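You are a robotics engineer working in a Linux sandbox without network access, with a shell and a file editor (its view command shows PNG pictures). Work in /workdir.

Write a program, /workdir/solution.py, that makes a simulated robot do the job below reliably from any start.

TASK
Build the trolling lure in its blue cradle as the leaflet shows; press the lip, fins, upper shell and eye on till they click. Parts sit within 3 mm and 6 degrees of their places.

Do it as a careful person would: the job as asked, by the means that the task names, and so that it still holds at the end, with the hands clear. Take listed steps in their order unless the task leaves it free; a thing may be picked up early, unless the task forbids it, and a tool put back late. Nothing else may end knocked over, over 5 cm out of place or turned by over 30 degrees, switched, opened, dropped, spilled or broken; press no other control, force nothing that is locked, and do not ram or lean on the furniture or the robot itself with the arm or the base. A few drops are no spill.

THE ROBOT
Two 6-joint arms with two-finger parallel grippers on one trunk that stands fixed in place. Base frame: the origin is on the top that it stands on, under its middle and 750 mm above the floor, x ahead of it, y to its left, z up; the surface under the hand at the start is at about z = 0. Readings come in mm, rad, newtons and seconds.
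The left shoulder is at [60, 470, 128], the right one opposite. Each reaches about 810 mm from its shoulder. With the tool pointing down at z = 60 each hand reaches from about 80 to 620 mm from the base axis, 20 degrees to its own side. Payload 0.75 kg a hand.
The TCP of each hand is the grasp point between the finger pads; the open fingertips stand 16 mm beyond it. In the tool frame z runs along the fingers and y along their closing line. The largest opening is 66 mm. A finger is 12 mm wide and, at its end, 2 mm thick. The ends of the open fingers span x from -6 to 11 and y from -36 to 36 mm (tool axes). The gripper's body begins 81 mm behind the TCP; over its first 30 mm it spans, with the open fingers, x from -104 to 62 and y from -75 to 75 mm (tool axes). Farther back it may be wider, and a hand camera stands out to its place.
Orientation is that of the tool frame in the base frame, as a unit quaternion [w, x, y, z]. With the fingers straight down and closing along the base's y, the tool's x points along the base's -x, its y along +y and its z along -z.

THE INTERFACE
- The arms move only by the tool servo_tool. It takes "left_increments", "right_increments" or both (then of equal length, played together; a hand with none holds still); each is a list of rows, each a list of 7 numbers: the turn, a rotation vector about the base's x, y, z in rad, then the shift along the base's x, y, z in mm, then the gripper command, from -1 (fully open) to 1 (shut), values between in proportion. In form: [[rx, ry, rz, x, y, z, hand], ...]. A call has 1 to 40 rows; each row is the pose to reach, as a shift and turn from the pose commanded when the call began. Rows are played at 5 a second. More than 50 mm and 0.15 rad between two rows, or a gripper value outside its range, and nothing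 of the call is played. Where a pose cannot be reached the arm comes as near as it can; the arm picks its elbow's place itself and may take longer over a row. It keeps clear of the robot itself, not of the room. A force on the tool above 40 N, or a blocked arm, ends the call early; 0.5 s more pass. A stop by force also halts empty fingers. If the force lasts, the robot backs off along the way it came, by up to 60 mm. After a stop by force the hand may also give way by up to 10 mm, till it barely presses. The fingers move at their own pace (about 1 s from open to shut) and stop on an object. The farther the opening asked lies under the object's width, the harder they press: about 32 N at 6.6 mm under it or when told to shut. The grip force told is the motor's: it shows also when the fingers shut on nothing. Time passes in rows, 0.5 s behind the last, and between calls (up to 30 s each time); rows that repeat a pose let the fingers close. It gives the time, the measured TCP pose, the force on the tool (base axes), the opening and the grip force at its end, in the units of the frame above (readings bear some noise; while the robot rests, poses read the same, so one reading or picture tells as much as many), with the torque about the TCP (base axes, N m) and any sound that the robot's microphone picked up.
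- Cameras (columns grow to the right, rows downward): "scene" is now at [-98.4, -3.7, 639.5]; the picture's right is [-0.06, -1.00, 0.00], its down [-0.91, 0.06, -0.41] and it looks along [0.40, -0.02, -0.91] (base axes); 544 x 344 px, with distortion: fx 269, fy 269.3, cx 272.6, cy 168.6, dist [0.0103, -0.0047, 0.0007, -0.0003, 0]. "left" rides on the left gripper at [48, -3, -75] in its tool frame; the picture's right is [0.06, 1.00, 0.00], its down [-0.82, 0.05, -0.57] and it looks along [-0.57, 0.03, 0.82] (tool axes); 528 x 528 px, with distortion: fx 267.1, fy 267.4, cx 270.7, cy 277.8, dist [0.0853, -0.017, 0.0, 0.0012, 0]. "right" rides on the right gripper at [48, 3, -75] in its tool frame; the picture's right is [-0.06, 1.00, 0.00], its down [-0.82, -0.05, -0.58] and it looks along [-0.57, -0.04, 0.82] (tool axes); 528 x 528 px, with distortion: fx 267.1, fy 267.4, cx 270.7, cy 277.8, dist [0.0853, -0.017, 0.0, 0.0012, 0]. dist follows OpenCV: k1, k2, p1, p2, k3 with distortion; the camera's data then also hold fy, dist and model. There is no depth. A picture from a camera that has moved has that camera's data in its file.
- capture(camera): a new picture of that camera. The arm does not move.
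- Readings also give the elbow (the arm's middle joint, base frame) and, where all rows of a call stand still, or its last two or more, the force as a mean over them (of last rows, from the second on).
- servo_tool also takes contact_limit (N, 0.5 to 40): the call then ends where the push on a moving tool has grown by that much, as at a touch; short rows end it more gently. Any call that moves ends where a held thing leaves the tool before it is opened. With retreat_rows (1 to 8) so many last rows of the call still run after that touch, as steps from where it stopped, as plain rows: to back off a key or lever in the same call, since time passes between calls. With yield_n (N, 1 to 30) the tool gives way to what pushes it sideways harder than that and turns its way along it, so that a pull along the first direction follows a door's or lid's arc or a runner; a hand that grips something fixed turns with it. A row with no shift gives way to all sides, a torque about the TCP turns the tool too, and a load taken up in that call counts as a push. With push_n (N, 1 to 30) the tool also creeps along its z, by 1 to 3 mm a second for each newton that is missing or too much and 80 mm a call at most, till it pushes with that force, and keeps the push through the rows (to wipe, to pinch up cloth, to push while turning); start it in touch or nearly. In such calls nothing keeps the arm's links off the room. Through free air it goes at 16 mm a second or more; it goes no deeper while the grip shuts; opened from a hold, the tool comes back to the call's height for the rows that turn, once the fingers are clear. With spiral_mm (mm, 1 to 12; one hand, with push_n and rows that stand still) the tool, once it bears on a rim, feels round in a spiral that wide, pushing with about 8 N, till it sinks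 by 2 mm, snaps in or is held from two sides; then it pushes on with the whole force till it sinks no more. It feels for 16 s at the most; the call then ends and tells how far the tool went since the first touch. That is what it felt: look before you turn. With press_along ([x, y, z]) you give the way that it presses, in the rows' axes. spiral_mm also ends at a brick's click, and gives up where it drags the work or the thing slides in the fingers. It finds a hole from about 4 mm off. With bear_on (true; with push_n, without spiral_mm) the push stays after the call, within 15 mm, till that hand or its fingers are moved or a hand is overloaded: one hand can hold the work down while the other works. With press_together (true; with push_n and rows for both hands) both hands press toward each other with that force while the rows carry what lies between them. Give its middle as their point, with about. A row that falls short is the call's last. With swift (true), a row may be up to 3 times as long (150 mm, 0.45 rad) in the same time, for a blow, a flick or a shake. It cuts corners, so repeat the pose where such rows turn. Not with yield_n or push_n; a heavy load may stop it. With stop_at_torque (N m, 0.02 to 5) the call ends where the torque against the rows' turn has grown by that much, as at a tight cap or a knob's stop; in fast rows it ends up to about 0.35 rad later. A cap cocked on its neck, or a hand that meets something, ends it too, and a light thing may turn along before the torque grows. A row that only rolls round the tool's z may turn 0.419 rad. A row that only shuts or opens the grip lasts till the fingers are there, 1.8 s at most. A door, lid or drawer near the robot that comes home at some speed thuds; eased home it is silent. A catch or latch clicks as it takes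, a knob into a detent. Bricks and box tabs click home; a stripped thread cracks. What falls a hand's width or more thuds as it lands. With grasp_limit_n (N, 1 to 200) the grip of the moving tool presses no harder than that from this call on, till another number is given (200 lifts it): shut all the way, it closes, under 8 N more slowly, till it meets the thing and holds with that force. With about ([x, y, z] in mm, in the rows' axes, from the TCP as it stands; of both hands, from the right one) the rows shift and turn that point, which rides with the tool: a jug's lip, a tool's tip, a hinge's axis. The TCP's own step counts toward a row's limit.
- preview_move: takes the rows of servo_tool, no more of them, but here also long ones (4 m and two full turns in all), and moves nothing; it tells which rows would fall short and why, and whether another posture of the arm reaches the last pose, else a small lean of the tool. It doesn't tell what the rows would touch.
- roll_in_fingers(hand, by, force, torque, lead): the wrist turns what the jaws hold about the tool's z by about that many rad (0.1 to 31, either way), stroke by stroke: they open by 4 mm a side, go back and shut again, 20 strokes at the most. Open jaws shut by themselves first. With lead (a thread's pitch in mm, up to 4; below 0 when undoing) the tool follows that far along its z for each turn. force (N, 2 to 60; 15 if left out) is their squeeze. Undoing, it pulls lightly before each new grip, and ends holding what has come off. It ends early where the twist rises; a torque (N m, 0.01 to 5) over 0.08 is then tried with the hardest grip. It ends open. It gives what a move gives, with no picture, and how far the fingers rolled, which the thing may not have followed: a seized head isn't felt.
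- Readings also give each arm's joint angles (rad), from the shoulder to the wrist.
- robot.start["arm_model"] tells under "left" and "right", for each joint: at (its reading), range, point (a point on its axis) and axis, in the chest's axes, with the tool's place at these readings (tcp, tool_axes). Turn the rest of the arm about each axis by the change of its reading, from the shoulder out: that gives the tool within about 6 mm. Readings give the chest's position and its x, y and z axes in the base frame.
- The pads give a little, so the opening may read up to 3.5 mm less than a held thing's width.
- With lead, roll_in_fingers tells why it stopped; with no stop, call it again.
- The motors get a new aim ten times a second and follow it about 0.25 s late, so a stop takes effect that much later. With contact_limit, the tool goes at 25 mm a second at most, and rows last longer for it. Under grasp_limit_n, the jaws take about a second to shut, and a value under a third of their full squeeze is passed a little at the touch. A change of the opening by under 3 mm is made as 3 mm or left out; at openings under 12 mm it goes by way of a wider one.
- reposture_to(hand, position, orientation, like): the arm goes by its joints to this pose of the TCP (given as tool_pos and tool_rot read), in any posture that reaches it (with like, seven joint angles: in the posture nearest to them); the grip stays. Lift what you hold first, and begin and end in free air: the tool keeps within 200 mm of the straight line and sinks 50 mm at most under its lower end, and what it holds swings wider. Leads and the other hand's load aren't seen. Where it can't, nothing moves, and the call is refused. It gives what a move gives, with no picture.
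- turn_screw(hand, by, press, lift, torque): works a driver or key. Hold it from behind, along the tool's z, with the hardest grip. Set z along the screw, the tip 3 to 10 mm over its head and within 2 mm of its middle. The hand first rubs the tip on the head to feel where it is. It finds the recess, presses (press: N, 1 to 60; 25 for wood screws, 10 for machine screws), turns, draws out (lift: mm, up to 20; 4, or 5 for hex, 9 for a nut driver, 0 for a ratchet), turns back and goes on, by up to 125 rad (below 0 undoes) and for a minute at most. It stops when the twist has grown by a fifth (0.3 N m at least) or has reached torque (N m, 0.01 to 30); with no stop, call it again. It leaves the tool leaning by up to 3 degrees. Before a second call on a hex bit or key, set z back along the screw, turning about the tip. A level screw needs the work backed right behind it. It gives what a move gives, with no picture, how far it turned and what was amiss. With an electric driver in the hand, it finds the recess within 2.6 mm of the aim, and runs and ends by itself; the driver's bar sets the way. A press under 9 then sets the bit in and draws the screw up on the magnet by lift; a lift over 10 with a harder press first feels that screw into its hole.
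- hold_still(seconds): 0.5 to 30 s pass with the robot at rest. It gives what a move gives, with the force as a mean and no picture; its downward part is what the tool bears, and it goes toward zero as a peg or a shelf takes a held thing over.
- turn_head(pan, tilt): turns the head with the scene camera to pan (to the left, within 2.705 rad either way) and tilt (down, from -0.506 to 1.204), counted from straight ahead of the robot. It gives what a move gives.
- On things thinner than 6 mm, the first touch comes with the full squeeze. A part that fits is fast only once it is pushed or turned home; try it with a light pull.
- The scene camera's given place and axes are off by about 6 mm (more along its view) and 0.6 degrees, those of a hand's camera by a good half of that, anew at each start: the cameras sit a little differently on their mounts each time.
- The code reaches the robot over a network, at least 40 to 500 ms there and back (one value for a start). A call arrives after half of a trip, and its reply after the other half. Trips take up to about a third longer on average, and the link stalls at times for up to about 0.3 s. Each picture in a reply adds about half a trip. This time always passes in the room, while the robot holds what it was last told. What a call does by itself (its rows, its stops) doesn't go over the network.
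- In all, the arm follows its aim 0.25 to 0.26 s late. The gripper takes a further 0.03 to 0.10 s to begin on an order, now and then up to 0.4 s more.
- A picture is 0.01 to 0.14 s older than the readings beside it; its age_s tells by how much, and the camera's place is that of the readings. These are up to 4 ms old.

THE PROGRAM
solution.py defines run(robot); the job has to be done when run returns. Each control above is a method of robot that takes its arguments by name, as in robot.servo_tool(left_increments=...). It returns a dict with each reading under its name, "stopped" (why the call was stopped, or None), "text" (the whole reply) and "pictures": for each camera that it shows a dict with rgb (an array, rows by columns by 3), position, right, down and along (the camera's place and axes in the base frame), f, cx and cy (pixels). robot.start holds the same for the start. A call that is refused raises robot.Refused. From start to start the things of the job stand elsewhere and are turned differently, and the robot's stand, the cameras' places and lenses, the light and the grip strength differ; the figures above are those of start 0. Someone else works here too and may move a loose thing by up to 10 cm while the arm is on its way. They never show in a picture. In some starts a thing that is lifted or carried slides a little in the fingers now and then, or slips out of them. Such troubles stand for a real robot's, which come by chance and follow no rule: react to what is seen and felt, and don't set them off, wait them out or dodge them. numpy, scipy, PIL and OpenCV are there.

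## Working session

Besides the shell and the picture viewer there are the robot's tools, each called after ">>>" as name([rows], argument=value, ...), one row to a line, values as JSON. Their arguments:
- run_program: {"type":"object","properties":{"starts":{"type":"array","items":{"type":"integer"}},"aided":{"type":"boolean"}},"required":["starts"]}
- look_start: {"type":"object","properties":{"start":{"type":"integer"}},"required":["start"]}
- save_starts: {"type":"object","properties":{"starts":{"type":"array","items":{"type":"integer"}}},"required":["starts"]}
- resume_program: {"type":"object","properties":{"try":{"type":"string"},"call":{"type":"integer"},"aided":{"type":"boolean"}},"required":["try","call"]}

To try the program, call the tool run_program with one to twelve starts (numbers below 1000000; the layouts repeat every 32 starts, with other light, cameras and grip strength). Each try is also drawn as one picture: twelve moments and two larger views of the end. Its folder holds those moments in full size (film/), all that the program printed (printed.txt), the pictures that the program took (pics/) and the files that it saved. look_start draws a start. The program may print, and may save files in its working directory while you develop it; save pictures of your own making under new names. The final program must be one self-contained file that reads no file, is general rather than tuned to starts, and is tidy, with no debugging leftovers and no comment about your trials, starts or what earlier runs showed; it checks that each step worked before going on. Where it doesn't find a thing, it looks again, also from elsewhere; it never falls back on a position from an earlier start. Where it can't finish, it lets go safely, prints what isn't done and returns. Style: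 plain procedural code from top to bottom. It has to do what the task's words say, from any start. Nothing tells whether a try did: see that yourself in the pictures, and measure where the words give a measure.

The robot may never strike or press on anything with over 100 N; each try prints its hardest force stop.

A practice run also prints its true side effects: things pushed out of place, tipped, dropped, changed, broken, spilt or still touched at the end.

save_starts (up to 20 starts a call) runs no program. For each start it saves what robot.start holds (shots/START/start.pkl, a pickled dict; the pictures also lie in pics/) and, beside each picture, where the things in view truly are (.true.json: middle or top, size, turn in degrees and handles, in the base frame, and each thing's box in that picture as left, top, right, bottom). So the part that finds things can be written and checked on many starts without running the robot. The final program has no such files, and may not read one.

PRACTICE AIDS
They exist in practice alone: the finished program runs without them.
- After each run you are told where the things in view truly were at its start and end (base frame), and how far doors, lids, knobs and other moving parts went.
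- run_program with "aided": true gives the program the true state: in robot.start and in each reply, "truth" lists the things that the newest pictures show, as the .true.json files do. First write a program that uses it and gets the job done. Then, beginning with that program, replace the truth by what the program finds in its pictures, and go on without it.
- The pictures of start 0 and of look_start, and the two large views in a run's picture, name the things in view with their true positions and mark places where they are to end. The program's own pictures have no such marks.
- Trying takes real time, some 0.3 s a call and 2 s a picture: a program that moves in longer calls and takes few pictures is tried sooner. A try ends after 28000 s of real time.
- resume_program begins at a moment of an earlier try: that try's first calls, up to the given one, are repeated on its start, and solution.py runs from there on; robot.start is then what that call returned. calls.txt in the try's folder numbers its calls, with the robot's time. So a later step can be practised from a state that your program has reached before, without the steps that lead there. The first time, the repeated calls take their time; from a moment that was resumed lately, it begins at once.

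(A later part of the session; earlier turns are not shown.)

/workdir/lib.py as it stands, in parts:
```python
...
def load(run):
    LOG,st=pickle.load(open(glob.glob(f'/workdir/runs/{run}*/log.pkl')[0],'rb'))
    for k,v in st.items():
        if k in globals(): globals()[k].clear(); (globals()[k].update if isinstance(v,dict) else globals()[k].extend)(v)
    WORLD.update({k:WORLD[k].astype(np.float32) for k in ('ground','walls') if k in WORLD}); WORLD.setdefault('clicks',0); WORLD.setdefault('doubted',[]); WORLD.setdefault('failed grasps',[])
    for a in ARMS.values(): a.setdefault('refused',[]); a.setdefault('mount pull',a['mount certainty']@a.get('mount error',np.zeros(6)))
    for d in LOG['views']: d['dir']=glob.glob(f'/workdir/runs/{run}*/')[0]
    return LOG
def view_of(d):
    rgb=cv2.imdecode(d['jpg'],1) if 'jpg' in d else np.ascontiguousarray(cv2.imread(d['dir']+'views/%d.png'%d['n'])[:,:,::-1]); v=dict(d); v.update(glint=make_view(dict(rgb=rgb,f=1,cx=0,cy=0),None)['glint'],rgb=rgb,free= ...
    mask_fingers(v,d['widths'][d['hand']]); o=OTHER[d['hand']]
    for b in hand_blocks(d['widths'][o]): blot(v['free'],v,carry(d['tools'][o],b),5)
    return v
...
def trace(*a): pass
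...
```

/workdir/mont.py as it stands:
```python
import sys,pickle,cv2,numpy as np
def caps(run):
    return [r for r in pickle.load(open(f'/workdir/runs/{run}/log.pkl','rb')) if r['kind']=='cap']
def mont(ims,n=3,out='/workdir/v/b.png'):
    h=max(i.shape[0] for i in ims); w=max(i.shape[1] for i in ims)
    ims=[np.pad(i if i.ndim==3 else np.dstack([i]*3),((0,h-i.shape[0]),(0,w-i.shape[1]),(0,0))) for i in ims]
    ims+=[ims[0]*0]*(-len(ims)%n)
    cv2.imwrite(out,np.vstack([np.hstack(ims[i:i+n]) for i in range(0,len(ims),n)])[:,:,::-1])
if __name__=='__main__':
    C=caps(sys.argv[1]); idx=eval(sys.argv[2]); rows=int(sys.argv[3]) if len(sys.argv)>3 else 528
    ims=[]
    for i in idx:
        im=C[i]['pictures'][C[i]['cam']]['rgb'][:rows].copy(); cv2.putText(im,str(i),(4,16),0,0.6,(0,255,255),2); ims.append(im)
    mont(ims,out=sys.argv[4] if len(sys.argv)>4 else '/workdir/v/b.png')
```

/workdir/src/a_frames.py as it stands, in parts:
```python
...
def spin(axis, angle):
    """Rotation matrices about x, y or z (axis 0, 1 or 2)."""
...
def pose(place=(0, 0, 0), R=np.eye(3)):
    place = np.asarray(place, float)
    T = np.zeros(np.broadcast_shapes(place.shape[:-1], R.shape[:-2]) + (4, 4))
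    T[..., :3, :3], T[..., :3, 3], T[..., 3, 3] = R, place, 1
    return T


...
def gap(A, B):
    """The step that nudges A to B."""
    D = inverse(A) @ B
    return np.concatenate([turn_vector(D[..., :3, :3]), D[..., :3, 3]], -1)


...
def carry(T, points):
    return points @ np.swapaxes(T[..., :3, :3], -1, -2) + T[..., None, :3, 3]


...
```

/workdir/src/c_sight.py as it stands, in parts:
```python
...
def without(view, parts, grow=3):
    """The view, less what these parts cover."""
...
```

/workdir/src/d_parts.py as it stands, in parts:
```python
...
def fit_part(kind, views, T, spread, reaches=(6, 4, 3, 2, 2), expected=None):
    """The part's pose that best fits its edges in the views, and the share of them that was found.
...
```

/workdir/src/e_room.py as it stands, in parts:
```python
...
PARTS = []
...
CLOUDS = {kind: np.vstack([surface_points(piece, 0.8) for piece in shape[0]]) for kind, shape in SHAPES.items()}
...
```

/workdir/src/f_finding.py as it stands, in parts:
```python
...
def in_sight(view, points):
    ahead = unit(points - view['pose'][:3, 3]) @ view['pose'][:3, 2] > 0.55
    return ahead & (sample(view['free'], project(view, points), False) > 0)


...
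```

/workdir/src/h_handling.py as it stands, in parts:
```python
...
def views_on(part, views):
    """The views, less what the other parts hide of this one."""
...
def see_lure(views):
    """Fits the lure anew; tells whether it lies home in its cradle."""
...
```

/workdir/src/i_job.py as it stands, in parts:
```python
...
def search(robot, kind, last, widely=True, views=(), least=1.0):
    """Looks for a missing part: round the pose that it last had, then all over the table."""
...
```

```bash
cd /workdir; cat src/b_arm.py; cat lib.py
```

```text
# ---------------------------------------------------------------- the arms

JOINT_LOW = np.array([-2.9, -1.2, 0.3, -1.5, 0.4, -2.9])
JOINT_HIGH = np.array([2.9, 1.35, 2.7, 1.5, 2.12, 2.9])
FRICTION_BAND = np.array([2.8, 18.0, 8.5, 1.5, 4.0, 1.5]) / 1000
# The tool's own frame has the axes of the reading and its origin between the fingers' ends.
FINGER_ENDS = np.array([4.2, 0.0, 16.0])
# How far off each may be: joint zeros, sag, the base on the mat, the camera on its mount, the fingers.
CALIBRATION_SPREAD = np.array([.03] * 6 + [.015] * 3 + [.005, .005, .02, 10, 10, 2] + [.006] * 3 + [3] * 3
                              + [.7, 2, .7])
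STIFFNESS = np.array([145.0, 245.0, 340.0, 55.0, 100.0, 40.0]) * 1000      # N mm per rad
SIDE_FRICTION = 6.0      # N that the joints' friction may feign sideways
POSE_NOISE = np.array([.0012] * 3 + [.2] * 3)
ARMS = {}


def read_pose(reply, hand):
    w, x, y, z = reply[hand + '_tool_rot']
    return pose(reply[hand + '_tool_pos'], Rotation.from_quat([x, y, z, w]).as_matrix())


def forward(hand, q):
    """The reading that belongs to these joint angles."""
    upper, fore, tool = ARMS[hand]['links']
    A = spin(2, q[..., 0]) @ spin(1, q[..., 1])
    B = A @ spin(1, q[..., 2])
    R = B @ spin(2, q[..., 3]) @ spin(1, q[..., 4]) @ spin(2, q[..., 5])
    return pose(ARMS[hand]['shoulder'] + upper * A[..., 2] + fore * B[..., 2] + tool * R[..., 2], R)


def backward(hand, reading):
    """The joint angles of a reading; out of reach, the elbow comes out straight."""
    upper, fore, tool = ARMS[hand]['links']
    wrist = reading[..., :3, 3] - tool * reading[..., :3, 2] - ARMS[hand]['shoulder']
    waist = np.arctan2(wrist[..., 1], wrist[..., 0])
    bend = np.arccos(np.clip(((wrist ** 2).sum(-1) - upper ** 2 - fore ** 2) / (2 * upper * fore), -1, 1))
    lean = (np.arctan2(np.hypot(wrist[..., 0], wrist[..., 1]), wrist[..., 2])
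            - np.arctan2(fore * np.sin(bend), upper + fore * np.cos(bend)))
    W = spin(1, -lean - bend) @ spin(2, -waist) @ reading[..., :3, :3]
    return np.stack([waist, lean, bend, np.arctan2(W[..., 1, 2], W[..., 0, 2]),
                     np.arccos(np.clip(W[..., 2, 2], -1, 1)), np.arctan2(W[..., 2, 1], -W[..., 2, 0])], -1)


def joint_errors(q, calibration):
    errors = calibration[..., :6] + 0 * q
    upper, fore = np.sin(q[..., 1]), np.sin(q[..., 1] + q[..., 2])
    errors[..., 1] += calibration[..., 6] * upper + calibration[..., 7] * fore
    errors[..., 2] += calibration[..., 8] * fore
    return errors


def base_pose(hand, calibration):
    """Takes the base frame to the mat's frame, with corrections about the hand's shoulder."""
    pivot = pose(ARMS[hand]['shoulder'])
    return ARMS[hand]['base'] @ nudged(pivot, calibration[..., 9:15]) @ inverse(pivot)


def true_pose(hand, q, calibration):
    return (base_pose(hand, calibration) @ forward(hand, q + joint_errors(q, calibration))
            @ pose(FINGER_ENDS + calibration[..., 21:]))


def lens_pose(hand, q, calibration):
    return true_pose(hand, q, calibration) @ nudged(ARMS[hand]['mount'], calibration[..., 15:21])


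def tool(hand):
    """Where the hand truly is."""
    return true_pose(hand, ARMS[hand]['q'], ARMS[hand]['calibration'])


def shoulder(hand):
    return (ARMS[hand]['base'] @ pose(ARMS[hand]['shoulder']))[:3, 3]


def joints_for(hand, T):
    calibration = ARMS[hand]['calibration']
    q = backward(hand, inverse(base_pose(hand, calibration)) @ T @ pose(-FINGER_ENDS - calibration[21:]))
    return q - joint_errors(q, calibration)


def joint_room(hand, T):
    """How far the joints stay from their limits at T; below zero it is out of reach."""
    q = joints_for(hand, T)
    return np.minimum(q - JOINT_LOW, JOINT_HIGH - q).min(-1)


def slopes(function, x, size):
    """The value of a function of many rows at x, and its derivatives along the last axis."""
    values = function(x + np.vstack([0 * size, np.diag(size)]))
    return values[0], np.moveaxis(values[1:] - values[0], 0, -1) / size


def calibrate(hand):
    """Fits the arm's errors to all that its camera has told about its own place."""
    arm = ARMS[hand]
    q, seen, certainty = (np.array(column) for column in zip(*arm['sightings']))
    x = arm['calibration']
    for attempt in range(3):
        miss, J = slopes(lambda c: gap(seen, lens_pose(hand, q, c[:, None])), x, CALIBRATION_SPREAD / 100)
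        surprise = np.einsum('ni,nij,nj->n', miss, certainty, miss)
        W = certainty / (1 + surprise / 12)[:, None, None] if attempt else certainty
        H = np.einsum('nia,nij,njb->ab', J, W, J, optimize=True) + np.diag(CALIBRATION_SPREAD ** -2)
        g = np.einsum('nia,nij,nj->a', J, W, miss, optimize=True) + x / CALIBRATION_SPREAD ** 2
        H[15:21, 15:21] += arm['mount certainty']
        g[15:21] += arm['mount certainty'] @ x[15:21] - arm['mount pull']
        x = x - np.linalg.solve(H, g)
    arm['calibration'], arm['doubt'] = x, np.linalg.inv(H)


def meet_arms(robot):
    for hand in HANDS:
        model = robot.start['arm_model'][hand]
        points = np.array([model['point'][k] for k in (1, 3, 5)] + [model['tcp']])
        reading = read_pose(robot.start, hand)
        ARMS[hand] = {
            'shoulder': points[0] + robot.start['chest position'],
            'links': np.linalg.norm(np.diff(points, axis=0), axis=1),
            'mount': inverse(reading @ pose(FINGER_ENDS)) @ picture_pose(robot.start['pictures'][hand]),
            'base': pose(), 'calibration': np.zeros(24), 'doubt': np.diag(CALIBRATION_SPREAD ** 2),
            'mount pull': np.zeros(6), 'mount certainty': np.zeros((6, 6)), 'sightings': [], 'refused': [],
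            'slack': np.zeros(6), 'force': np.zeros(3), 'grip': -1.0, 'width': robot.start[hand + '_gripper_width']}
        ARMS[hand]['q'] = backward(hand, reading)


# ---------------------------------------------------------------- moving
#
# Each joint rests somewhere inside a band of friction about its command. 'slack' follows how far
# the command is ahead of the joint, so that a move can take up that play.

def note_reply(reply, hand=None, commanded=0.0):
    for side in HANDS:
        arm = ARMS[side]
        q = backward(side, read_pose(reply, side))
        arm['slack'] = arm['slack'] + (commanded if side == hand else 0) - (q - arm['q'])
        arm['q'], arm['width'] = q, reply[side + '_gripper_width']
        arm['force'] = arm['base'][:3, :3] @ reply[side + '_ft_force']
        if not touches(side):
            arm['slack'] = np.clip(arm['slack'], -FRICTION_BAND, FRICTION_BAND)
    for part in PARTS:
        if part['hand']:
            part['pose'] = tool(part['hand']) @ part['in hand']
    heard = reply.get('heard') or ''
    WORLD['clicks'] += heard.count('snap') + heard.count('click') - heard.count('pop')
    return reply


def touches(hand):
    """Whether the hand bears down harder than the joints' friction can feign."""
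    return ARMS[hand]['force'][2] > 5


def play(robot, hand, path, hold=1, **options):
    """Commands a path of readings, which begins at the present command."""
    arm = ARMS[hand]
    aim = arm['q'] + arm['slack']
    start = forward(hand, aim)
    path = np.concatenate([path] + [path[-1:]] * hold)
    rows = np.c_[turn_vector(path[:, :3, :3] @ start[:3, :3].T).round(5),
                 (path[:, :3, 3] - start[:3, 3]).round(3), np.full(len(path), arm['grip'])]
    try:
        reply = robot.servo_tool(**{hand + '_increments': rows.tolist()}, **options)
    except robot.Refused as refusal:
        trace('REFUSED', refusal)
        return {'stopped': str(refusal)}
    note_reply(reply, hand, backward(hand, path[-1]) - aim)
    if 'out of reach' in reply['text']:
        arm['refused'].append(backward(hand, path[-1]))
        reply = dict(reply, stopped='out of reach')
    if reply['stopped']:
        arm['slack'] = np.zeros(6)
    return reply


def slide(robot, hand, by, pace=4.0, hold=1, **options):
    """Shifts the command along a line, without turning it."""
    arm = ARMS[hand]
    by = np.asarray(by, float) @ base_pose(hand, arm['calibration'])[:3, :3]
    count = int(np.clip(np.ceil(np.linalg.norm(by) / pace), 1, 40 - hold))
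    path = shifted(forward(hand, arm['q'] + arm['slack']), np.outer(np.arange(1, count + 1) / count, by))
    return play(robot, hand, path, hold, **options)


def move(robot, hand, T, pace=30.0):
    """Goes to T along a straight line, with the wrist turning the way its joints allow."""
    arm = ARMS[hand]
    goal = joints_for(hand, T)
    while True:
        aim = arm['q'] + arm['slack']
        ahead = np.clip(arm['slack'] + 3 * (goal - arm['q']), -FRICTION_BAND, FRICTION_BAND)
        ends = forward(hand, np.array([aim, goal + ahead]))
        line = ends[1, :3, 3] - ends[0, :3, 3]
        swing = turn_vector(forward(hand, np.linspace(aim, goal, 21)[1:])[:, :3, :3]
                            @ inverse(forward(hand, np.linspace(aim, goal, 21)[:-1])[:, :3, :3]))
        count = int(max(np.linalg.norm(line) / pace, 20 * np.linalg.norm(swing, axis=1).max() / 0.11)) + 2
        share = np.arange(1, count + 1) / count
        share = (share - 0.25 * np.sin(2 * np.pi * share) / (2 * np.pi))[:38, None]
        path = forward(hand, aim + share * (goal + ahead - aim))
        path[:, :3, 3] = ends[0, :3, 3] + share * line
        reply = play(robot, hand, path, 2)
        if reply['stopped'] or count <= 38:
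            return reply


def tool_slopes(hand):
    """How the tool turns and shifts with each joint."""
    arm, T = ARMS[hand], tool(hand)
    return slopes(lambda q: displacement(T, true_pose(hand, q, arm['calibration'])), arm['q'], np.full(6, 1e-4))[1]


def shift_command(hand, wanted):
    """The shift of the command that takes up the joints' play and then moves the tool as wanted."""
    J = tool_slopes(hand)
    to_joints, by = np.linalg.inv(J)[:, 3:], np.array(wanted, float)
    for _ in range(60):
        ahead = ARMS[hand]['slack'] + to_joints @ by
        by += 0.4 * (wanted - J[3:] @ (ahead - np.clip(ahead, -FRICTION_BAND, FRICTION_BAND)))
    return by


def step_to(robot, hand, place, point=(0, 0, 0)):
    """One careful step that brings a point of the tool's frame to a place nearby."""
    return slide(robot, hand, shift_command(hand, place - (tool(hand) @ pose(point))[:3, 3]), hold=2)


def settle(robot, hand, T, point=(0, 0, 0), within=0.3, angle=0.02):
    """Brings the tool from nearby to T, most exactly at one point of it; tells whether it got there."""
    for _ in range(3):
        if np.linalg.norm(gap(tool(hand), T)[:3]) > angle and move(robot, hand, T, 8.0)['stopped']:
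            return False
    place = (T @ pose(point))[:3, 3]
    for _ in range(8):
        miss = place - (tool(hand) @ pose(point))[:3, 3]
        if np.hypot(miss[0], miss[1]) < within and abs(miss[2]) < 2 * within:
            return True
        if ARMS[hand]['force'][2] > 8 and miss[2] < 0 or step_to(robot, hand, place, point)['stopped']:
            break
    return False


def bear(robot, hand, force):
    """Shifts the command by what the joints must give for the tool to press with this force."""
    arm = ARMS[hand]
    lacking = force + arm['force']
    lacking[:2] *= max(1 - SIDE_FRICTION / (np.linalg.norm(lacking[:2]) + 1e-6), 0)
    give = 0.85 * lacking @ tool_slopes(hand)[3:] / STIFFNESS
    return play(robot, hand, forward(hand, arm['q'] + arm['slack'] + np.outer((0.35, 0.7, 1), give)), 3)


def sink(robot, hand, bottom, force=7):
    """Goes straight down to a height, unless the tool comes to bear on something with this force."""
    for _ in range(10):
        left = tool(hand)[2, 3] - bottom
        if left < 0.6 or ARMS[hand]['force'][2] > force:
            break
        slide(robot, hand, shift_command(hand, -np.clip(left, 1.2, 2.5) * UP), hold=2)


def feel(robot, hand):
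    """Feels round for a hole with what the hand holds."""
    arm = ARMS[hand]
    note_reply(robot.servo_tool(**{hand + '_increments': [[0, 0, 0, 0, 0, 0, arm['grip']]] * 3},
                                push_n=5, spiral_mm=3, press_along=[0, 0, -1]))
    arm['slack'] = -arm['force'] @ tool_slopes(hand)[3:] / STIFFNESS
    bear(robot, hand, -3 * UP)


def aim_grip(hand, width):
    """Sets the opening that the hand's next move takes on."""
    ARMS[hand]['grip'] = float(np.clip(1 - width / 33, -1, 1))


def open_to(robot, hand, width):
    aim_grip(hand, width)
    slide(robot, hand, (0, 0, 0), hold=2)
import glob,pickle,time,sys,os,json
for _f in sorted(glob.glob('/workdir/src/*.py')): exec(compile(open(_f).read(),_f,'exec'))
from mont import mont
np.set_printoptions(precision=2,suppress=True,linewidth=190)
def dots(view,P,s=1,im=None,c=(0,255,255),gamma=1):
    if im is None: im=cv2.resize((255*(view['rgb']/255.)**gamma).astype(np.uint8),None,fx=s,fy=s,interpolation=cv2.INTER_CUBIC)
    for u in project(view,np.asarray(P,float)):
        if (np.abs(u)<900).all(): cv2.circle(im,tuple(((u+.5)*s-.5).round().astype(int)),1 if s>1 else 0,c,-1)
    return im
def load(run):
    LOG,st=pickle.load(open(glob.glob(f'/workdir/runs/{run}*/log.pkl')[0],'rb'))
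    for k,v in st.items():
        if k in globals(): globals()[k].clear(); (globals()[k].update if isinstance(v,dict) else globals()[k].extend)(v)
    WORLD.update({k:WORLD[k].astype(np.float32) for k in ('ground','walls') if k in WORLD}); WORLD.setdefault('clicks',0); WORLD.setdefault('doubted',[]); WORLD.setdefault('failed grasps',[])
    for a in ARMS.values(): a.setdefault('refused',[]); a.setdefault('mount pull',a['mount certainty']@a.get('mount error',np.zeros(6)))
    for d in LOG['views']: d['dir']=glob.glob(f'/workdir/runs/{run}*/')[0]
    return LOG
def view_of(d):
    rgb=cv2.imdecode(d['jpg'],1) if 'jpg' in d else np.ascontiguousarray(cv2.imread(d['dir']+'views/%d.png'%d['n'])[:,:,::-1]); v=dict(d); v.update(glint=make_view(dict(rgb=rgb,f=1,cx=0,cy=0),None)['glint'],rgb=rgb,free=np.ones(rgb.shape[:2],np.uint8),smooth=cv2.GaussianBlur(rgb.astype(np.uint16)*64,(0,0),0.7))
    mask_fingers(v,d['widths'][d['hand']]); o=OTHER[d['hand']]
    for b in hand_blocks(d['widths'][o]): blot(v['free'],v,carry(d['tools'][o],b),5)
    return v
def label(im,t):
    im=np.ascontiguousarray(im); cv2.putText(im,str(t),(4,16),0,0.55,(0,255,255),2); return im
def down(x, y, z, yaw=0, pitch=0, roll=0):
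    return pose((x, y, z), spin(2, np.radians(yaw)) @ spin(1, np.radians(pitch)) @ spin(0, np.radians(roll)) @ DOWN)
def rect(v,T,a0,a1,b0,b1,s,grid=10,gamma=.6):
    """ortho onto plane z=0 of frame T; a=T.x to the right, b=T.y up"""
    a=np.arange(a0,a1,1/s); b=np.arange(b1,b0,-1/s); A,B=np.meshgrid(a,b); P=carry(T,np.stack([A,B,0*A],-1).reshape(-1,3))
    uv=project(v,P).reshape(*A.shape,2).astype(np.float32); im=cv2.remap((255*(v['rgb']/255.)**gamma).astype(np.uint8),uv,None,cv2.INTER_CUBIC)
    if grid: gridon(im,a0,a1,b0,b1,s,grid)
    return im
def gridon(im,a0,a1,b0,b1,s,grid):
    for x in np.arange(np.ceil(a0/grid)*grid,a1,grid):
        cv2.putText(im,str(int(x)),(int((x-a0)*s)-8,10),0,.38,(0,255,255),1)
        for y in np.arange(np.ceil(b0/grid)*grid,b1,grid): cv2.circle(im,(int(round((x-a0)*s)),int(round((b1-y)*s))),1,(0,255,255),-1)
    for y in np.arange(np.ceil(b0/grid)*grid,b1,grid): cv2.putText(im,str(int(y)),(0,int((b1-y)*s)+4),0,.38,(0,255,255),1)
def crop(v,kind,T,r=None,size=300,gamma=.7,also=()):
    P=np.vstack(SHAPES[kind][0]); uv=project(v,carry(T,P)); c=(uv.max(0)+uv.min(0))/2; r=r or max((uv.max(0)-uv.min(0)).max()*.62,22); s=size/2/r
    im=cv2.warpAffine((255*(v['rgb']/255.)**gamma).astype(np.uint8),np.array([[s,0,size/2-s*c[0]],[0,s,size/2-s*c[1]]]),(size,size),flags=cv2.INTER_CUBIC)
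    for k,TT,col in [(kind,T,(0,255,255))]+[(a,b,(255,0,255)) for a,b in also]:
        for u in silhouette(k,v,TT)[1]: cv2.circle(im,tuple(((u-c)*s+size/2).round().astype(int).clip(-999,999)),1,col,-1)
    return im
def ps(T): return '%s r%s'%(T[:3,3].round(1),np.degrees(turn_vector(T[:3,:3])).round(1))
KIND={'lower lure shell':'lower shell','upper lure shell':'upper shell','lead ballast weight':'lead','brass ballast weight':'brass','rattle ball':'ball','hook swivel':'swivel','diving lip':'lip','tail fin':'tail fin','back fin':'back fin','belly fin':'belly fin','lure eye':'eye'}
def survey(s):
    L=load('01[67]_start%d'%s); off=np.array([t for t in L['truth0'] if t['name']=='upper lure shell'][0]['centre'])-[100,-140,30]
    th=[]
    for d in L['views'][::-1]:
        for t in d['truth']:
            c=np.array(t['centre'])-off
            if t['name'] in KIND and not any(k==KIND[t['name']] and (np.linalg.norm(c-p)<4 or k not in('lead','brass','ball','swivel')) for k,p,_ in th): th.append((KIND[t['name']],c,t))
    return [view_of(d) for d in L['views'] if d['tag']!='fingers'],th

def trace(*a): pass
def at_mark(run,name):
    import gzip
    st,n,off=pickle.load(gzip.open('runs/%s/mark_%s.pkl'%(run,name)))
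    for k,v in st.items(): globals()[k].clear(); (globals()[k].update if isinstance(v,dict) else globals()[k].extend)(v)
    WORLD.update({k:WORLD[k].astype(np.float32) for k in ('ground','walls')}); return n
```

```bash
cd /workdir; python3 sm.py 030 swivel | cut -c1-330; grep -n "swivel" runs/030_start46/trace.txt | head -20; sed -n '/===== swivel 2/,/===== lip/p' runs/030_start46/trace.txt | cut -c1-150 | head -50
```

```text
33 422 swivel 0: L0.1 w8.4@446 mm h-0.5 s.49 T-71,103,44,91,0
33 467 swivel 1: L1.3 w8.4@482 mm h0.4 s.70 T-95,66,44,179,0
33 509 swivel 2: L1.4 w8.4@530 mm h-0.6 s.64 T-89,-49,44,-180,0
36 386 swivel 0: L0.1 w8.6@403 <stoppedinrow24> {LOST swivel@[-59.6 98.9 79.9] s0.72} S L0.0 w8.6@427 mm h-0.1 s.48 T-70,104,44,90,0
36 451 swivel 1: L1.8 w8.6@468 mmm h0.4 s.55 T-95,66,44,179,0
36 500 swivel 2: L10. Linf Linf Linf Linf Linf Linf Linf Linf Linf Linf Linf Linf Linf Linf Linf Linf Linf Linf Linf Linf Linf Linf Linf
37 409 swivel 0: L0.1 w8.4@425 mm h0.4 s.39 T-71,104,44,89,0
37 451 swivel 1: L1.3 w8.4@466 mm h1.1 s.55 T-95,66,44,-180,0
37 488 swivel 2: R2.0 w8.4@506 mm h2.3 s.61 T-90,-51,44,-180,0
38 413 swivel 0: R0.5 w8.6@432 mm h-0.2 s.64 T-71,105,44,90,0
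38 456 swivel 1: R1.4 w8.6@472 mmmmm h-1.0 s.47 T-95,66,44,177,0
38 521 swivel 2: R2.2 w8.6@545 mm h2.8 s.53 T-88,-49,44,-180,0
40 411 swivel 0: R0.1 w8.5@427 mmm h-0.3 s.43 T-70,103,44,90,0
40 466 swivel 1: R1.3 w8.5@479 mm h2.0 s.72 T-94,66,44,-180,3
40 503 swivel 2: R2.1 w8.5@524 mm h1.4 s.76 T-88,-50,44,180,0
44 414 swivel 0: L0.2 w8.6@429 mm h1.3 s.47 T-70,103,44,89,0
44 453 swivel 1: R1.8 w8.6@471 mm h1.9 s.61 T-95,66,44,179,0
44 491 swivel 2: R1.9 w8.6@508 mmm h0.6 s.75 T-88,-49,44,180,0
45 453 swivel 0: L0.0 w8.5@473 mmmm h-1.2 s.47 T-71,104,44,90,0
45 516 swivel 1: L1.3 w8.5@529 mmm h0.6 s.68 T-95,65,44,-180,0
45 555 swivel 2: R1.4 w8.5@575 mm h0.3 s.52 T-88,-50,44,-180,0
46 464 swivel 0: L0.1 w8.4@479 mm h-0.7 s.52 T-70,105,44,89,0
46 501 swivel 1: L1.3 w8.4@519 mm h0.2 s.75 T-95,66,44,-180,0
46 540 swivel 2: R1.5 w0.0@560 S R1.3 w8.4@580 mm h2.4 s.45 T-88,-50,44,179,30
47 392 swivel 0: L0.1 w8.6@408 mmm h-0.6 s.46 T-69,103,44,89,0
47 439 swivel 1: L1.3 w8.6@455 mmm h1.3 s.66 T-94,66,44,-180,0
47 487 swivel 2: L1.4 w8.6@505 mm h-0.0 s.53 T-88,-50,44,180,0
76 462 swivel 0: L0.2 w8.5@478 mm h0.3 s.42 T-70,103,44,90,0
76 500 swivel 1: R1.8 w8.5@515 mmm h0.8 s.43 T-95,67,44,180,13
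76 553 swivel 2: R1.9 w8.5@569 mm h1.5 s.77 T-89,-50,44,179,0
77 415 swivel 0: L0.0 w8.5@433 mmmm h1.9 s.65 T-70,103,44,90,0
77 471 swivel 1: L1.3 w8.5@486 mm h1.1 s.55 T-95,67,44,-180,0
77 509 swivel 2: R1.5 w8.5@530 mm h-0.6 s.63 T-88,-50,44,-180,0
79 425 swivel 0: L0.1 w8.4@442 mm h0.4 s.41 T-70,104,44,91,0
79 471 swivel 1: L1.3 w8.4@488 mm h1.4 s.74 T-95,65,44,-180,0
79 508 swivel 2: L1.4 w8.4@531 mmm h0.1 s.48 T-89,-49,44,-180,0
174:464 ===== swivel 0
175:464 MARK swivel0 730
176:464 plan left swivel@[21.8 26.5 23.1] s0.77 False 0.10
177:473 confirm swivel@[21.8 26.5 23.1] s0.77 swivel@[22. 26.6 22.7] s0.61
193:501 ===== swivel 1
194:501 MARK swivel1 795
195:501 plan left swivel@[21.9 88.5 23.1] s0.74 False 1.36
196:508 confirm swivel@[21.9 88.5 23.1] s0.74 swivel@[21.9 88.7 23.2] s0.71
212:540 ===== swivel 2
213:540 MARK swivel2 858
214:540 plan right swivel@[ 21.9 -35.4 23.1] s0.77 False 1.53
215:547 confirm swivel@[ 21.9 -35.4 23.1] s0.77 swivel@[ 22.2 -35.1 23.7] s0.68
221:567 search swivel 2 False {}
222:567 plan right swivel@[ 21. -35.3 23. ] s0.62 False 1.38
223:574 confirm swivel@[ 21. -35.3 23. ] s0.62 swivel@[ 20.9 -35.4 23.1] s0.53
540 ===== swivel 2
540 MARK swivel2 858
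540 plan right swivel@[ 21.9 -35.4 23.1] s0.77 False 1.53
547 confirm swivel@[ 21.9 -35.4 23.1] s0.77 swivel@[ 22.2 -35.1 23.7] s0.68
547 rested [-0.2 -0.3 -0.4] r[ 0.9 -2.6 0.4] 0.66 0.68
559 at right [ 1.9 0.4 -2. ] r[-0.2 0.7 0.6] lean 0 1.31
560 shut 0.00
560 lifted 0.00
567 rested [ 0. 0. -0.2] r[ 0.9 26. 0.4] 0.64 0.78
567 search swivel 2 False {}
567 plan right swivel@[ 21. -35.3 23. ] s0.62 False 1.38
574 confirm swivel@[ 21. -35.3 23. ] s0.62 swivel@[ 20.9 -35.4 23.1] s0.53
574 rested [-0. 0. 0.3] r[ 2.3 27.7 -0. ] 0.57 0.66
578 at right [-0. 0.1 0.4] r[ 0.4 -1.2 0.1] lean 1 1.31
579 shut 8.40
580 lifted 8.40
583 watch left 15840 239 [-0.3 -0.86 -0.42] 0.32
586 lure [-71.9 1.6 44.2] r[-0. -0.1 -0.1] 0.80
586 held [ 0.1 -0.3 -0. ] r[ 1.9 0.3 -0.1] 0.47
586 miss [ 1. 2.5 -13.8] r[2.3 0. 0.1]
594 lure [-72. 1.6 44.2] r[ 0. 0. -0.] 0.77
594 held [-0. -0.1 -0.1] r[1. 0.3 0.3] 0.42
594 miss [0.1 0.4 0. ] r[-0.2 -0.1 0.6]
597 low [-0.26 -0.27 2.4 ] [-2.1 1. 14. ]
603 lure [-72. 2.1 44.1] r[-0. -0.1 0. ] 0.81
603 seat [-0.1 -0.1 0.1] r[-0. 0. 0.3] 0.45 2
603 TRUE (array([-88., -50., 44.]), 179.0, 30) (array([-72., 2., 34.]), -90.0, 0)
603 ===== lip 0
```

```bash
cd /workdir; cat src/e_room.py | head -130
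```

```text
# ---------------------------------------------------------------- keeping clear

MAP_CORNER, MAP_SIZE = np.array([-450, -700]), (950, 1400)
RIBS = [(-72, y, 2 * out + 7, 8, 40) for y, out in ((78, 26.1), (24, 30), (-36, 25.7), (-88, 17.3))]
STANDS = [(100, 197, 64, 8, 27), (100, 68, 56, 8, 27), (100, -70, 68, 8, 20), (100, -190, 68, 8, 20)]
LEAFLET_HALF = 210
BODY = np.vstack([box(np.linspace(-35, 30, 4), np.linspace(-75, 75, 7), (-97, -130)),
                  box(np.linspace(-108, -50, 4), (-30, 0, 30), (-97, -135)), box(-72, (-52, 52), -97),
                  box((40, 62), (-25, 0, 25), (-82, -120)), box((-50, 50), (-50, 50), -200)])
WORLD = {'clicks': 0, 'lure home': False, 'failed grasps': [], 'doubted': []}
PARTS = []


def surface_points(piece, spacing=1.0):
    """Points spread over a convex piece."""
    points = []
    for corners in piece[ConvexHull(piece).simplices]:
        steps = np.linspace(0, 1, int(np.ptp(corners, axis=0).max() / spacing) + 2)
        a, b = (grid.ravel() for grid in np.meshgrid(steps, steps))
        points.append(np.c_[a, b, 1 - a - b][a + b < 1.001] @ corners)
    points = np.vstack(points)
    return points[np.unique((points / spacing).round(), axis=0, return_index=True)[1]]


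CLOUDS = {kind: np.vstack([surface_points(piece, 0.8) for piece in shape[0]]) for kind, shape in SHAPES.items()}
FINGER_CLOUD, BODY_CLOUD = (np.vstack([surface_points(block, 10) for block in blocks])
                            for blocks in (FINGER_BLOCKS, BODY_BLOCKS))


def cells(points):
    index = np.clip((points[..., :2] - MAP_CORNER).round().astype(int), 0, np.array(MAP_SIZE) - 1)
    return index[..., 0], index[..., 1]


def map_room(base, leaflet=pose((160, 0, 0)), half=290):
    """The heights of all that is fixed: the kit, the leaflet, the feet of the arms and of the camera's post."""
    x, y = np.meshgrid(*[np.arange(n) + c for n, c in zip(MAP_SIZE, MAP_CORNER)], indexing='ij')
    ground = np.zeros(MAP_SIZE, np.float32)
    for a, b, length, width, top in [(0, 0, *2 * MAT_HALF, MAT_TOP), PLATE] + HOLDERS + STANDS + RIBS + POSTS:
        ground[(abs(x - a) <= length / 2) & (abs(y - b) <= width / 2)] = top
    table = np.dstack([x, y, 0 * x])
    x, y, _ = np.moveaxis(carry(inverse(leaflet), table), -1, 0)
    walls = np.clip(1.9 * x, 0, 270) * (abs(y) < half) * (x < 200)
    x, y, _ = np.moveaxis(carry(inverse(base), table), -1, 0)
    post = np.clip(2.5 * (40 - x), 0, 600) * (abs(y) < 36)
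    walls = np.max([walls, post, 12 * (np.hypot(x + 6, y) < 54), 600 * (np.hypot(x, y) < 24)], axis=0)
    for arm in ARMS.values():
        away = np.hypot(x - arm['shoulder'][0], y - arm['shoulder'][1])
        walls = np.maximum(walls, np.select([away < 80, away < 120], [200, 30]))
    WORLD['ground'], WORLD['walls'] = ground, walls.astype(np.float32)


def height_map(without=()):
    heights = np.maximum(WORLD['ground'], WORLD['walls'])
    for part in PARTS:
        if part['pose'] is not None and not any(part is other for other in without):
            points = carry(part['pose'], CLOUDS[part['kind']])
            np.maximum.at(heights, cells(points), points[:, 2])
    return heights


def widened(heights, by):
    return cv2.dilate(heights, cv2.getStructuringElement(cv2.MORPH_ELLIPSE, (2 * by + 1, 2 * by + 1)))


def finger_points(width, backs=(0, 2, 4, 7, 10, 14, 19, 25, 32, 41, 53, 75)):
    return np.vstack([box(np.linspace(-5.2 - .35 * back, 5.4 + .2 * back, 5),
                          np.outer((-1, 1), width / 2 + np.array([.1 * back, .5 + .28 * back, 1 + .45 * back])), -back)
                      for back in backs])


def clearance(heights, T, points):
    """How high the lowest of the points that ride with T stays over the map."""
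    points = carry(T, points)
    return (points[..., 2] - heights[cells(points)]).min(-1)


def held_parts():
    return [part for part in PARTS if part['hand']]


def hand_points(hand):
    """The hand with what it holds."""
    points = [BODY, finger_points(ARMS[hand]['width'], (0, 10, 25, 50))]
    return np.vstack(points + [carry(part['in hand'], CLOUDS[part['kind']][::40]) for part in PARTS if part['hand'] == hand])


def hand_cloud(width):
    return np.vstack([(FINGER_CLOUD + [0, width / 2, 0]) * [1, side, 1] for side in (1, -1)] + [BODY_CLOUD])


def arm_cloud(hand, T):
    """Points all over the hand and along the forearm, with the tool at T."""
    q = joints_for(hand, T)
    arm = ARMS[hand]
    elbow = arm['shoulder'] + arm['links'][0] * (spin(2, q[0]) @ spin(1, q[1]))[:, 2]
    forearm = np.linspace(carry(arm['base'], elbow[None])[0], T[:3, 3] - 180 * T[:3, 2], 16)
    return np.vstack([carry(T, hand_cloud(arm['width'])), (forearm[:, None] + box(*[(-25, 25)] * 3)).reshape(-1, 3)])


def distance_to(cloud, points):
    return cKDTree(cloud).query(points, distance_upper_bound=100)[0]


def follow(robot, hand, goal, pace=40.0):
    """Goes to these joint angles evenly."""
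    arm = ARMS[hand]
    while True:
        aim = arm['q'] + arm['slack']
        end = goal + np.clip(arm['slack'] + 3 * (goal - arm['q']), -FRICTION_BAND, FRICTION_BAND)
        path = forward(hand, np.linspace(aim, end, 21))
        steps = np.abs(displacement(path[:-1], path[1:])).reshape(-1, 2, 3)
        count = int(25 * (np.linalg.norm(steps, axis=2) / [0.14, pace]).max()) + 2
        share = np.arange(1, count + 1) / count
        share = (share - 0.25 * np.sin(2 * np.pi * share) / (2 * np.pi))[:38, None]
        reply = play(robot, hand, forward(hand, aim + share * (end - aim)), 2)
        if reply['stopped'] or count <= 38:
            return reply


def raised(hand, T, by):
    return np.clip(joints_for(hand, shifted(T, by * UP)), JOINT_LOW, JOINT_HIGH)


def route(hand, T):
    """Joint angles by which the hand gets to T over all that stands between, and whether the other arm leaves room."""
    heights, points, start = widened(height_map(held_parts()), 12), hand_points(hand), tool(hand)
    for level in np.arange(0, 240, 15):
```

```bash
cd /workdir; ls runs | sed 's/_start.*//' | uniq -c | tail -12; cat > t60.py <<'E'
exec(open('lib.py').read())
import re
for f in sorted(glob.glob('runs/030_*/trace.txt')+glob.glob('runs/02[4-6]_*/trace.txt')):
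    run=f.split('/')[1]; s=open(f).read()
    try: L=load(run)
    except Exception as e: continue
    if not os.path.isdir('runs/%s/views'%run): continue
    fin=[t['tilt'] for t in L['truth'] if t['name']=='hook swivel']
    for blk in re.split(r'(?m)^(?=\d+ =====)',s)[1:]:
        if 'swivel' not in blk.split('\n')[0]: continue
        m=re.findall(r'(?m)^(\d+) seat ',blk); t=re.search(r'TRUE \(array\(.*?\), \S+, (\d+)\)',blk)
        if not m or not t: continue
        n=int(m[-1]); V=[d for d in L['views'] if d['n']<=n][-2:]; PARTS[:]=V[-1]['parts']; seat=V[-1]['tag'][1]
        p=[p for p in PARTS if p['kind']=='swivel' and p['seat']==seat]
        if not p: continue
        p=p[0]; views=[view_of(d) for d in V]; see_lure(views); T=p['pose']
        views=[v for v in views_on(p,views) if in_sight(v,carry(T,CLOUDS['swivel'][::20])).mean()>.4]
        views=[without(v,[{'kind':'ball','pose':T}],8) for v in views]
        sh=[fit_part('swivel',views,T@pose(R=spin(1,np.radians(r))),[.02]*3+[.5,.5,.7],(3,2,2))[1] for r in(-60,-30,-15,0,15,30,60,90)]
        A=np.kron(np.eye(2),T[:3,:3]); F,sf=fit_part('swivel',views,T,A@np.diag(np.square([.02,.3,.02,.5,.5,.7]))@A.T,(4,3,2,2))
        print(run[1:3],run[-2:],seat,'true',t.group(1),np.round(sh,2),'free %.0f %.2f'%(np.degrees(gap(T,F)[1]),sf),len(views),fin if seat==2 else '')
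E
python3 t60.py
```

```text
      1 019
      2 020
     10 021
      1 022
     12 023
     12 024
      1 025
      1 026
      1 027
      1 028
      1 029
     12 030
24 32 0 true 0 [0.41 0.55 0.56 0.55 0.51 0.49 0.36 0.29] free -2 0.56 2 
24 32 1 true 0 [0.42 0.53 0.53 0.58 0.54 0.52 0.39 0.27] free -7 0.59 2 
24 32 2 true 2 [0.42 0.52 0.6  0.53 0.51 0.46 0.39 0.29] free -3 0.54 2 [0, 0, 0]
24 34 0 true 0 [0.37 0.5  0.57 0.46 0.47 0.4  0.26 0.19] free -11 0.58 2 
24 34 1 true 6 [0.4  0.48 0.5  0.62 0.65 0.6  0.48 0.26] free 8 0.68 2 
24 34 2 true 0 [0.41 0.49 0.53 0.55 0.52 0.44 0.42 0.3 ] free -5 0.60 2 [0, 0]
24 35 0 true 0 [0.37 0.54 0.56 0.54 0.51 0.4  0.34 0.28] free 8 0.51 2 
24 35 1 true 0 [0.43 0.44 0.5  0.52 0.55 0.53 0.5  0.34] free 5 0.58 2 
24 35 2 true 0 [0.53 0.59 0.66 0.62 0.52 0.5  0.39 0.34] free -5 0.67 2 [0, 0, 0]
24 39 0 true 0 [0.38 0.46 0.55 0.68 0.68 0.56 0.35 0.28] free 5 0.68 2 
24 39 1 true 0 [0.37 0.49 0.55 0.52 0.56 0.53 0.41 0.22] free 2 0.52 2 
24 39 2 true 0 [0.4  0.48 0.5  0.54 0.56 0.51 0.41 0.3 ] free 5 0.60 2 [0, 0, 0]
24 41 0 true 0 [0.44 0.48 0.49 0.48 0.51 0.47 0.42 0.34] free -2 0.48 2 
24 41 1 true 0 [0.43 0.47 0.61 0.68 0.68 0.54 0.47 0.33] free 5 0.74 2 
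24 41 2 true 0 [0.3  0.39 0.44 0.52 0.52 0.47 0.37 0.16] free 4 0.56 2 [0, 0, 0]
24 43 0 true 0 [0.29 0.37 0.36 0.5  0.48 0.46 0.39 0.21] free 4 0.57 2 
24 43 1 true 0 [0.5  0.52 0.68 0.68 0.62 0.56 0.48 0.47] free -4 0.72 2 
24 43 2 true 0 [0.45 0.58 0.59 0.7  0.58 0.52 0.48 0.35] free -4 0.72 2 [0, 0, 0]
24 45 0 true 0 [0.41 0.51 0.56 0.59 0.6  0.53 0.41 0.32] free -4 0.60 2 
24 45 1 true 0 [0.43 0.48 0.62 0.64 0.66 0.59 0.43 0.35] free -3 0.65 2 
24 45 2 true 0 [0.52 0.55 0.64 0.64 0.61 0.48 0.43 0.38] free 9 0.63 2 [0, 0]
24 46 0 true 0 [0.38 0.55 0.55 0.5  0.46 0.4  0.3  0.24] free -3 0.53 2 
24 46 1 true 0 [0.46 0.54 0.65 0.78 0.68 0.59 0.42 0.33] free 3 0.79 2 
24 46 2 true 1 [0.46 0.54 0.68 0.68 0.58 0.49 0.38 0.3 ] free -5 0.74 2 [0, 0, 0]
24 47 0 true 0 [0.39 0.56 0.51 0.47 0.5  0.48 0.35 0.27] free 2 0.47 2 
24 47 1 true 0 [0.39 0.47 0.54 0.64 0.7  0.61 0.58 0.38] free 4 0.70 2 
24 47 2 true 0 [0.38 0.42 0.48 0.5  0.53 0.51 0.4  0.32] free 7 0.53 2 [0, 0, 0]
24 69 0 true 0 [0.37 0.49 0.43 0.43 0.47 0.45 0.33 0.22] free -5 0.46 2 
24 69 1 true 0 [0.42 0.49 0.55 0.68 0.63 0.6  0.43 0.33] free 8 0.62 2 
24 69 2 true 0 [0.32 0.46 0.52 0.54 0.49 0.5  0.37 0.23] free -3 0.55 2 [0, 0, 0]
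24 72 0 true 0 [0.3  0.39 0.48 0.57 0.47 0.49 0.34 0.2 ] free -7 0.51 2 
24 72 1 true 0 [0.43 0.56 0.69 0.72 0.62 0.53 0.47 0.34] free -6 0.75 2 
24 72 2 true 0 [0.34 0.52 0.58 0.7  0.56 0.46 0.38 0.31] free -3 0.72 2 [0, 0, 0]
30 33 0 true 0 [0.39 0.47 0.5  0.49 0.5  0.45 0.35 0.28] free -3 0.49 2 
30 33 1 true 0 [0.41 0.44 0.56 0.7  0.63 0.58 0.43 0.32] free 4 0.73 2 
30 33 2 true 0 [0.37 0.47 0.59 0.64 0.67 0.58 0.47 0.31] free 4 0.69 2 [0, 0, 0]
30 36 0 true 0 [0.42 0.49 0.49 0.48 0.45 0.4  0.29 0.28] free -2 0.50 2 
30 36 1 true 0 [0.48 0.48 0.51 0.55 0.53 0.54 0.44 0.33] free 2 0.55 2 
30 37 0 true 0 [0.33 0.46 0.42 0.39 0.44 0.38 0.27 0.19] free 11 0.41 2 
30 37 1 true 0 [0.29 0.44 0.51 0.55 0.56 0.49 0.4  0.19] free -5 0.57 2 
30 37 2 true 0 [0.41 0.52 0.66 0.61 0.59 0.49 0.37 0.25] free 7 0.62 2 [0, 0, 0]
30 38 0 true 0 [0.34 0.49 0.55 0.64 0.61 0.48 0.39 0.29] free 10 0.62 2 
30 38 1 true 0 [0.41 0.49 0.51 0.47 0.43 0.38 0.36 0.35] free -3 0.48 2 
30 38 2 true 0 [0.31 0.43 0.53 0.53 0.47 0.49 0.37 0.21] free -4 0.57 2 [0, 0, 0]
30 40 0 true 0 [0.29 0.4  0.44 0.43 0.45 0.37 0.3  0.21] free -7 0.46 2 
30 40 1 true 3 [0.33 0.44 0.61 0.72 0.69 0.6  0.43 0.25] free 4 0.73 2 
30 40 2 true 0 [0.4  0.54 0.65 0.76 0.61 0.5  0.42 0.34] free -3 0.78 2 [0, 0, 0]
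30 44 0 true 0 [0.4  0.42 0.46 0.47 0.5  0.45 0.31 0.17] free 5 0.47 2 
30 44 1 true 0 [0.44 0.52 0.56 0.61 0.47 0.42 0.35 0.27] free -4 0.64 2 
30 44 2 true 0 [0.5  0.54 0.67 0.75 0.62 0.48 0.4  0.3 ] free -4 0.80 2 [0, 0]
30 45 0 true 0 [0.4  0.52 0.64 0.47 0.58 0.37 0.36 0.25] free 9 0.61 2 
30 45 1 true 0 [0.45 0.52 0.65 0.68 0.68 0.6  0.48 0.3 ] free 5 0.73 2 
30 45 2 true 0 [0.52 0.55 0.66 0.52 0.61 0.49 0.38 0.38] free 10 0.64 2 [0, 0]
30 46 0 true 0 [0.35 0.49 0.59 0.52 0.5  0.43 0.32 0.24] free -11 0.56 2 
30 46 1 true 0 [0.45 0.51 0.61 0.75 0.66 0.61 0.41 0.32] free 3 0.77 2 
30 46 2 true 30 [0.44 0.38 0.4  0.45 0.52 0.66 0.44 0.31] free 1 0.47 2 [0, 0, 30]
30 47 0 true 0 [0.33 0.4  0.41 0.46 0.45 0.46 0.36 0.22] free -3 0.47 2 
30 47 1 true 0 [0.37 0.48 0.62 0.66 0.64 0.55 0.47 0.3 ] free 4 0.70 2 
30 47 2 true 0 [0.33 0.44 0.43 0.53 0.55 0.44 0.3  0.26] free 4 0.55 2 [0, 0, 0]
30 76 0 true 0 [0.32 0.42 0.39 0.42 0.43 0.33 0.25 0.11] free -1 0.42 2 
30 76 1 true 13 [0.34 0.51 0.52 0.43 0.41 0.38 0.31 0.24] free -13 0.53 2 
30 76 2 true 0 [0.49 0.61 0.71 0.77 0.65 0.51 0.42 0.42] free -5 0.83 2 [0]
30 77 0 true 0 [0.38 0.53 0.62 0.65 0.63 0.48 0.41 0.31] free -5 0.69 2 
30 77 1 true 0 [0.41 0.42 0.51 0.55 0.5  0.45 0.44 0.25] free 4 0.60 2 
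30 77 2 true 0 [0.51 0.6  0.71 0.63 0.62 0.48 0.39 0.31] free 6 0.66 2 [0, 0, 0]
30 79 0 true 0 [0.31 0.36 0.4  0.41 0.44 0.43 0.27 0.2 ] free -2 0.41 2 
30 79 1 true 0 [0.41 0.56 0.62 0.74 0.64 0.63 0.49 0.33] free 4 0.78 2 
30 79 2 true 0 [0.38 0.44 0.51 0.48 0.58 0.49 0.38 0.26] free 9 0.55 2 [0, 0, 0]
```

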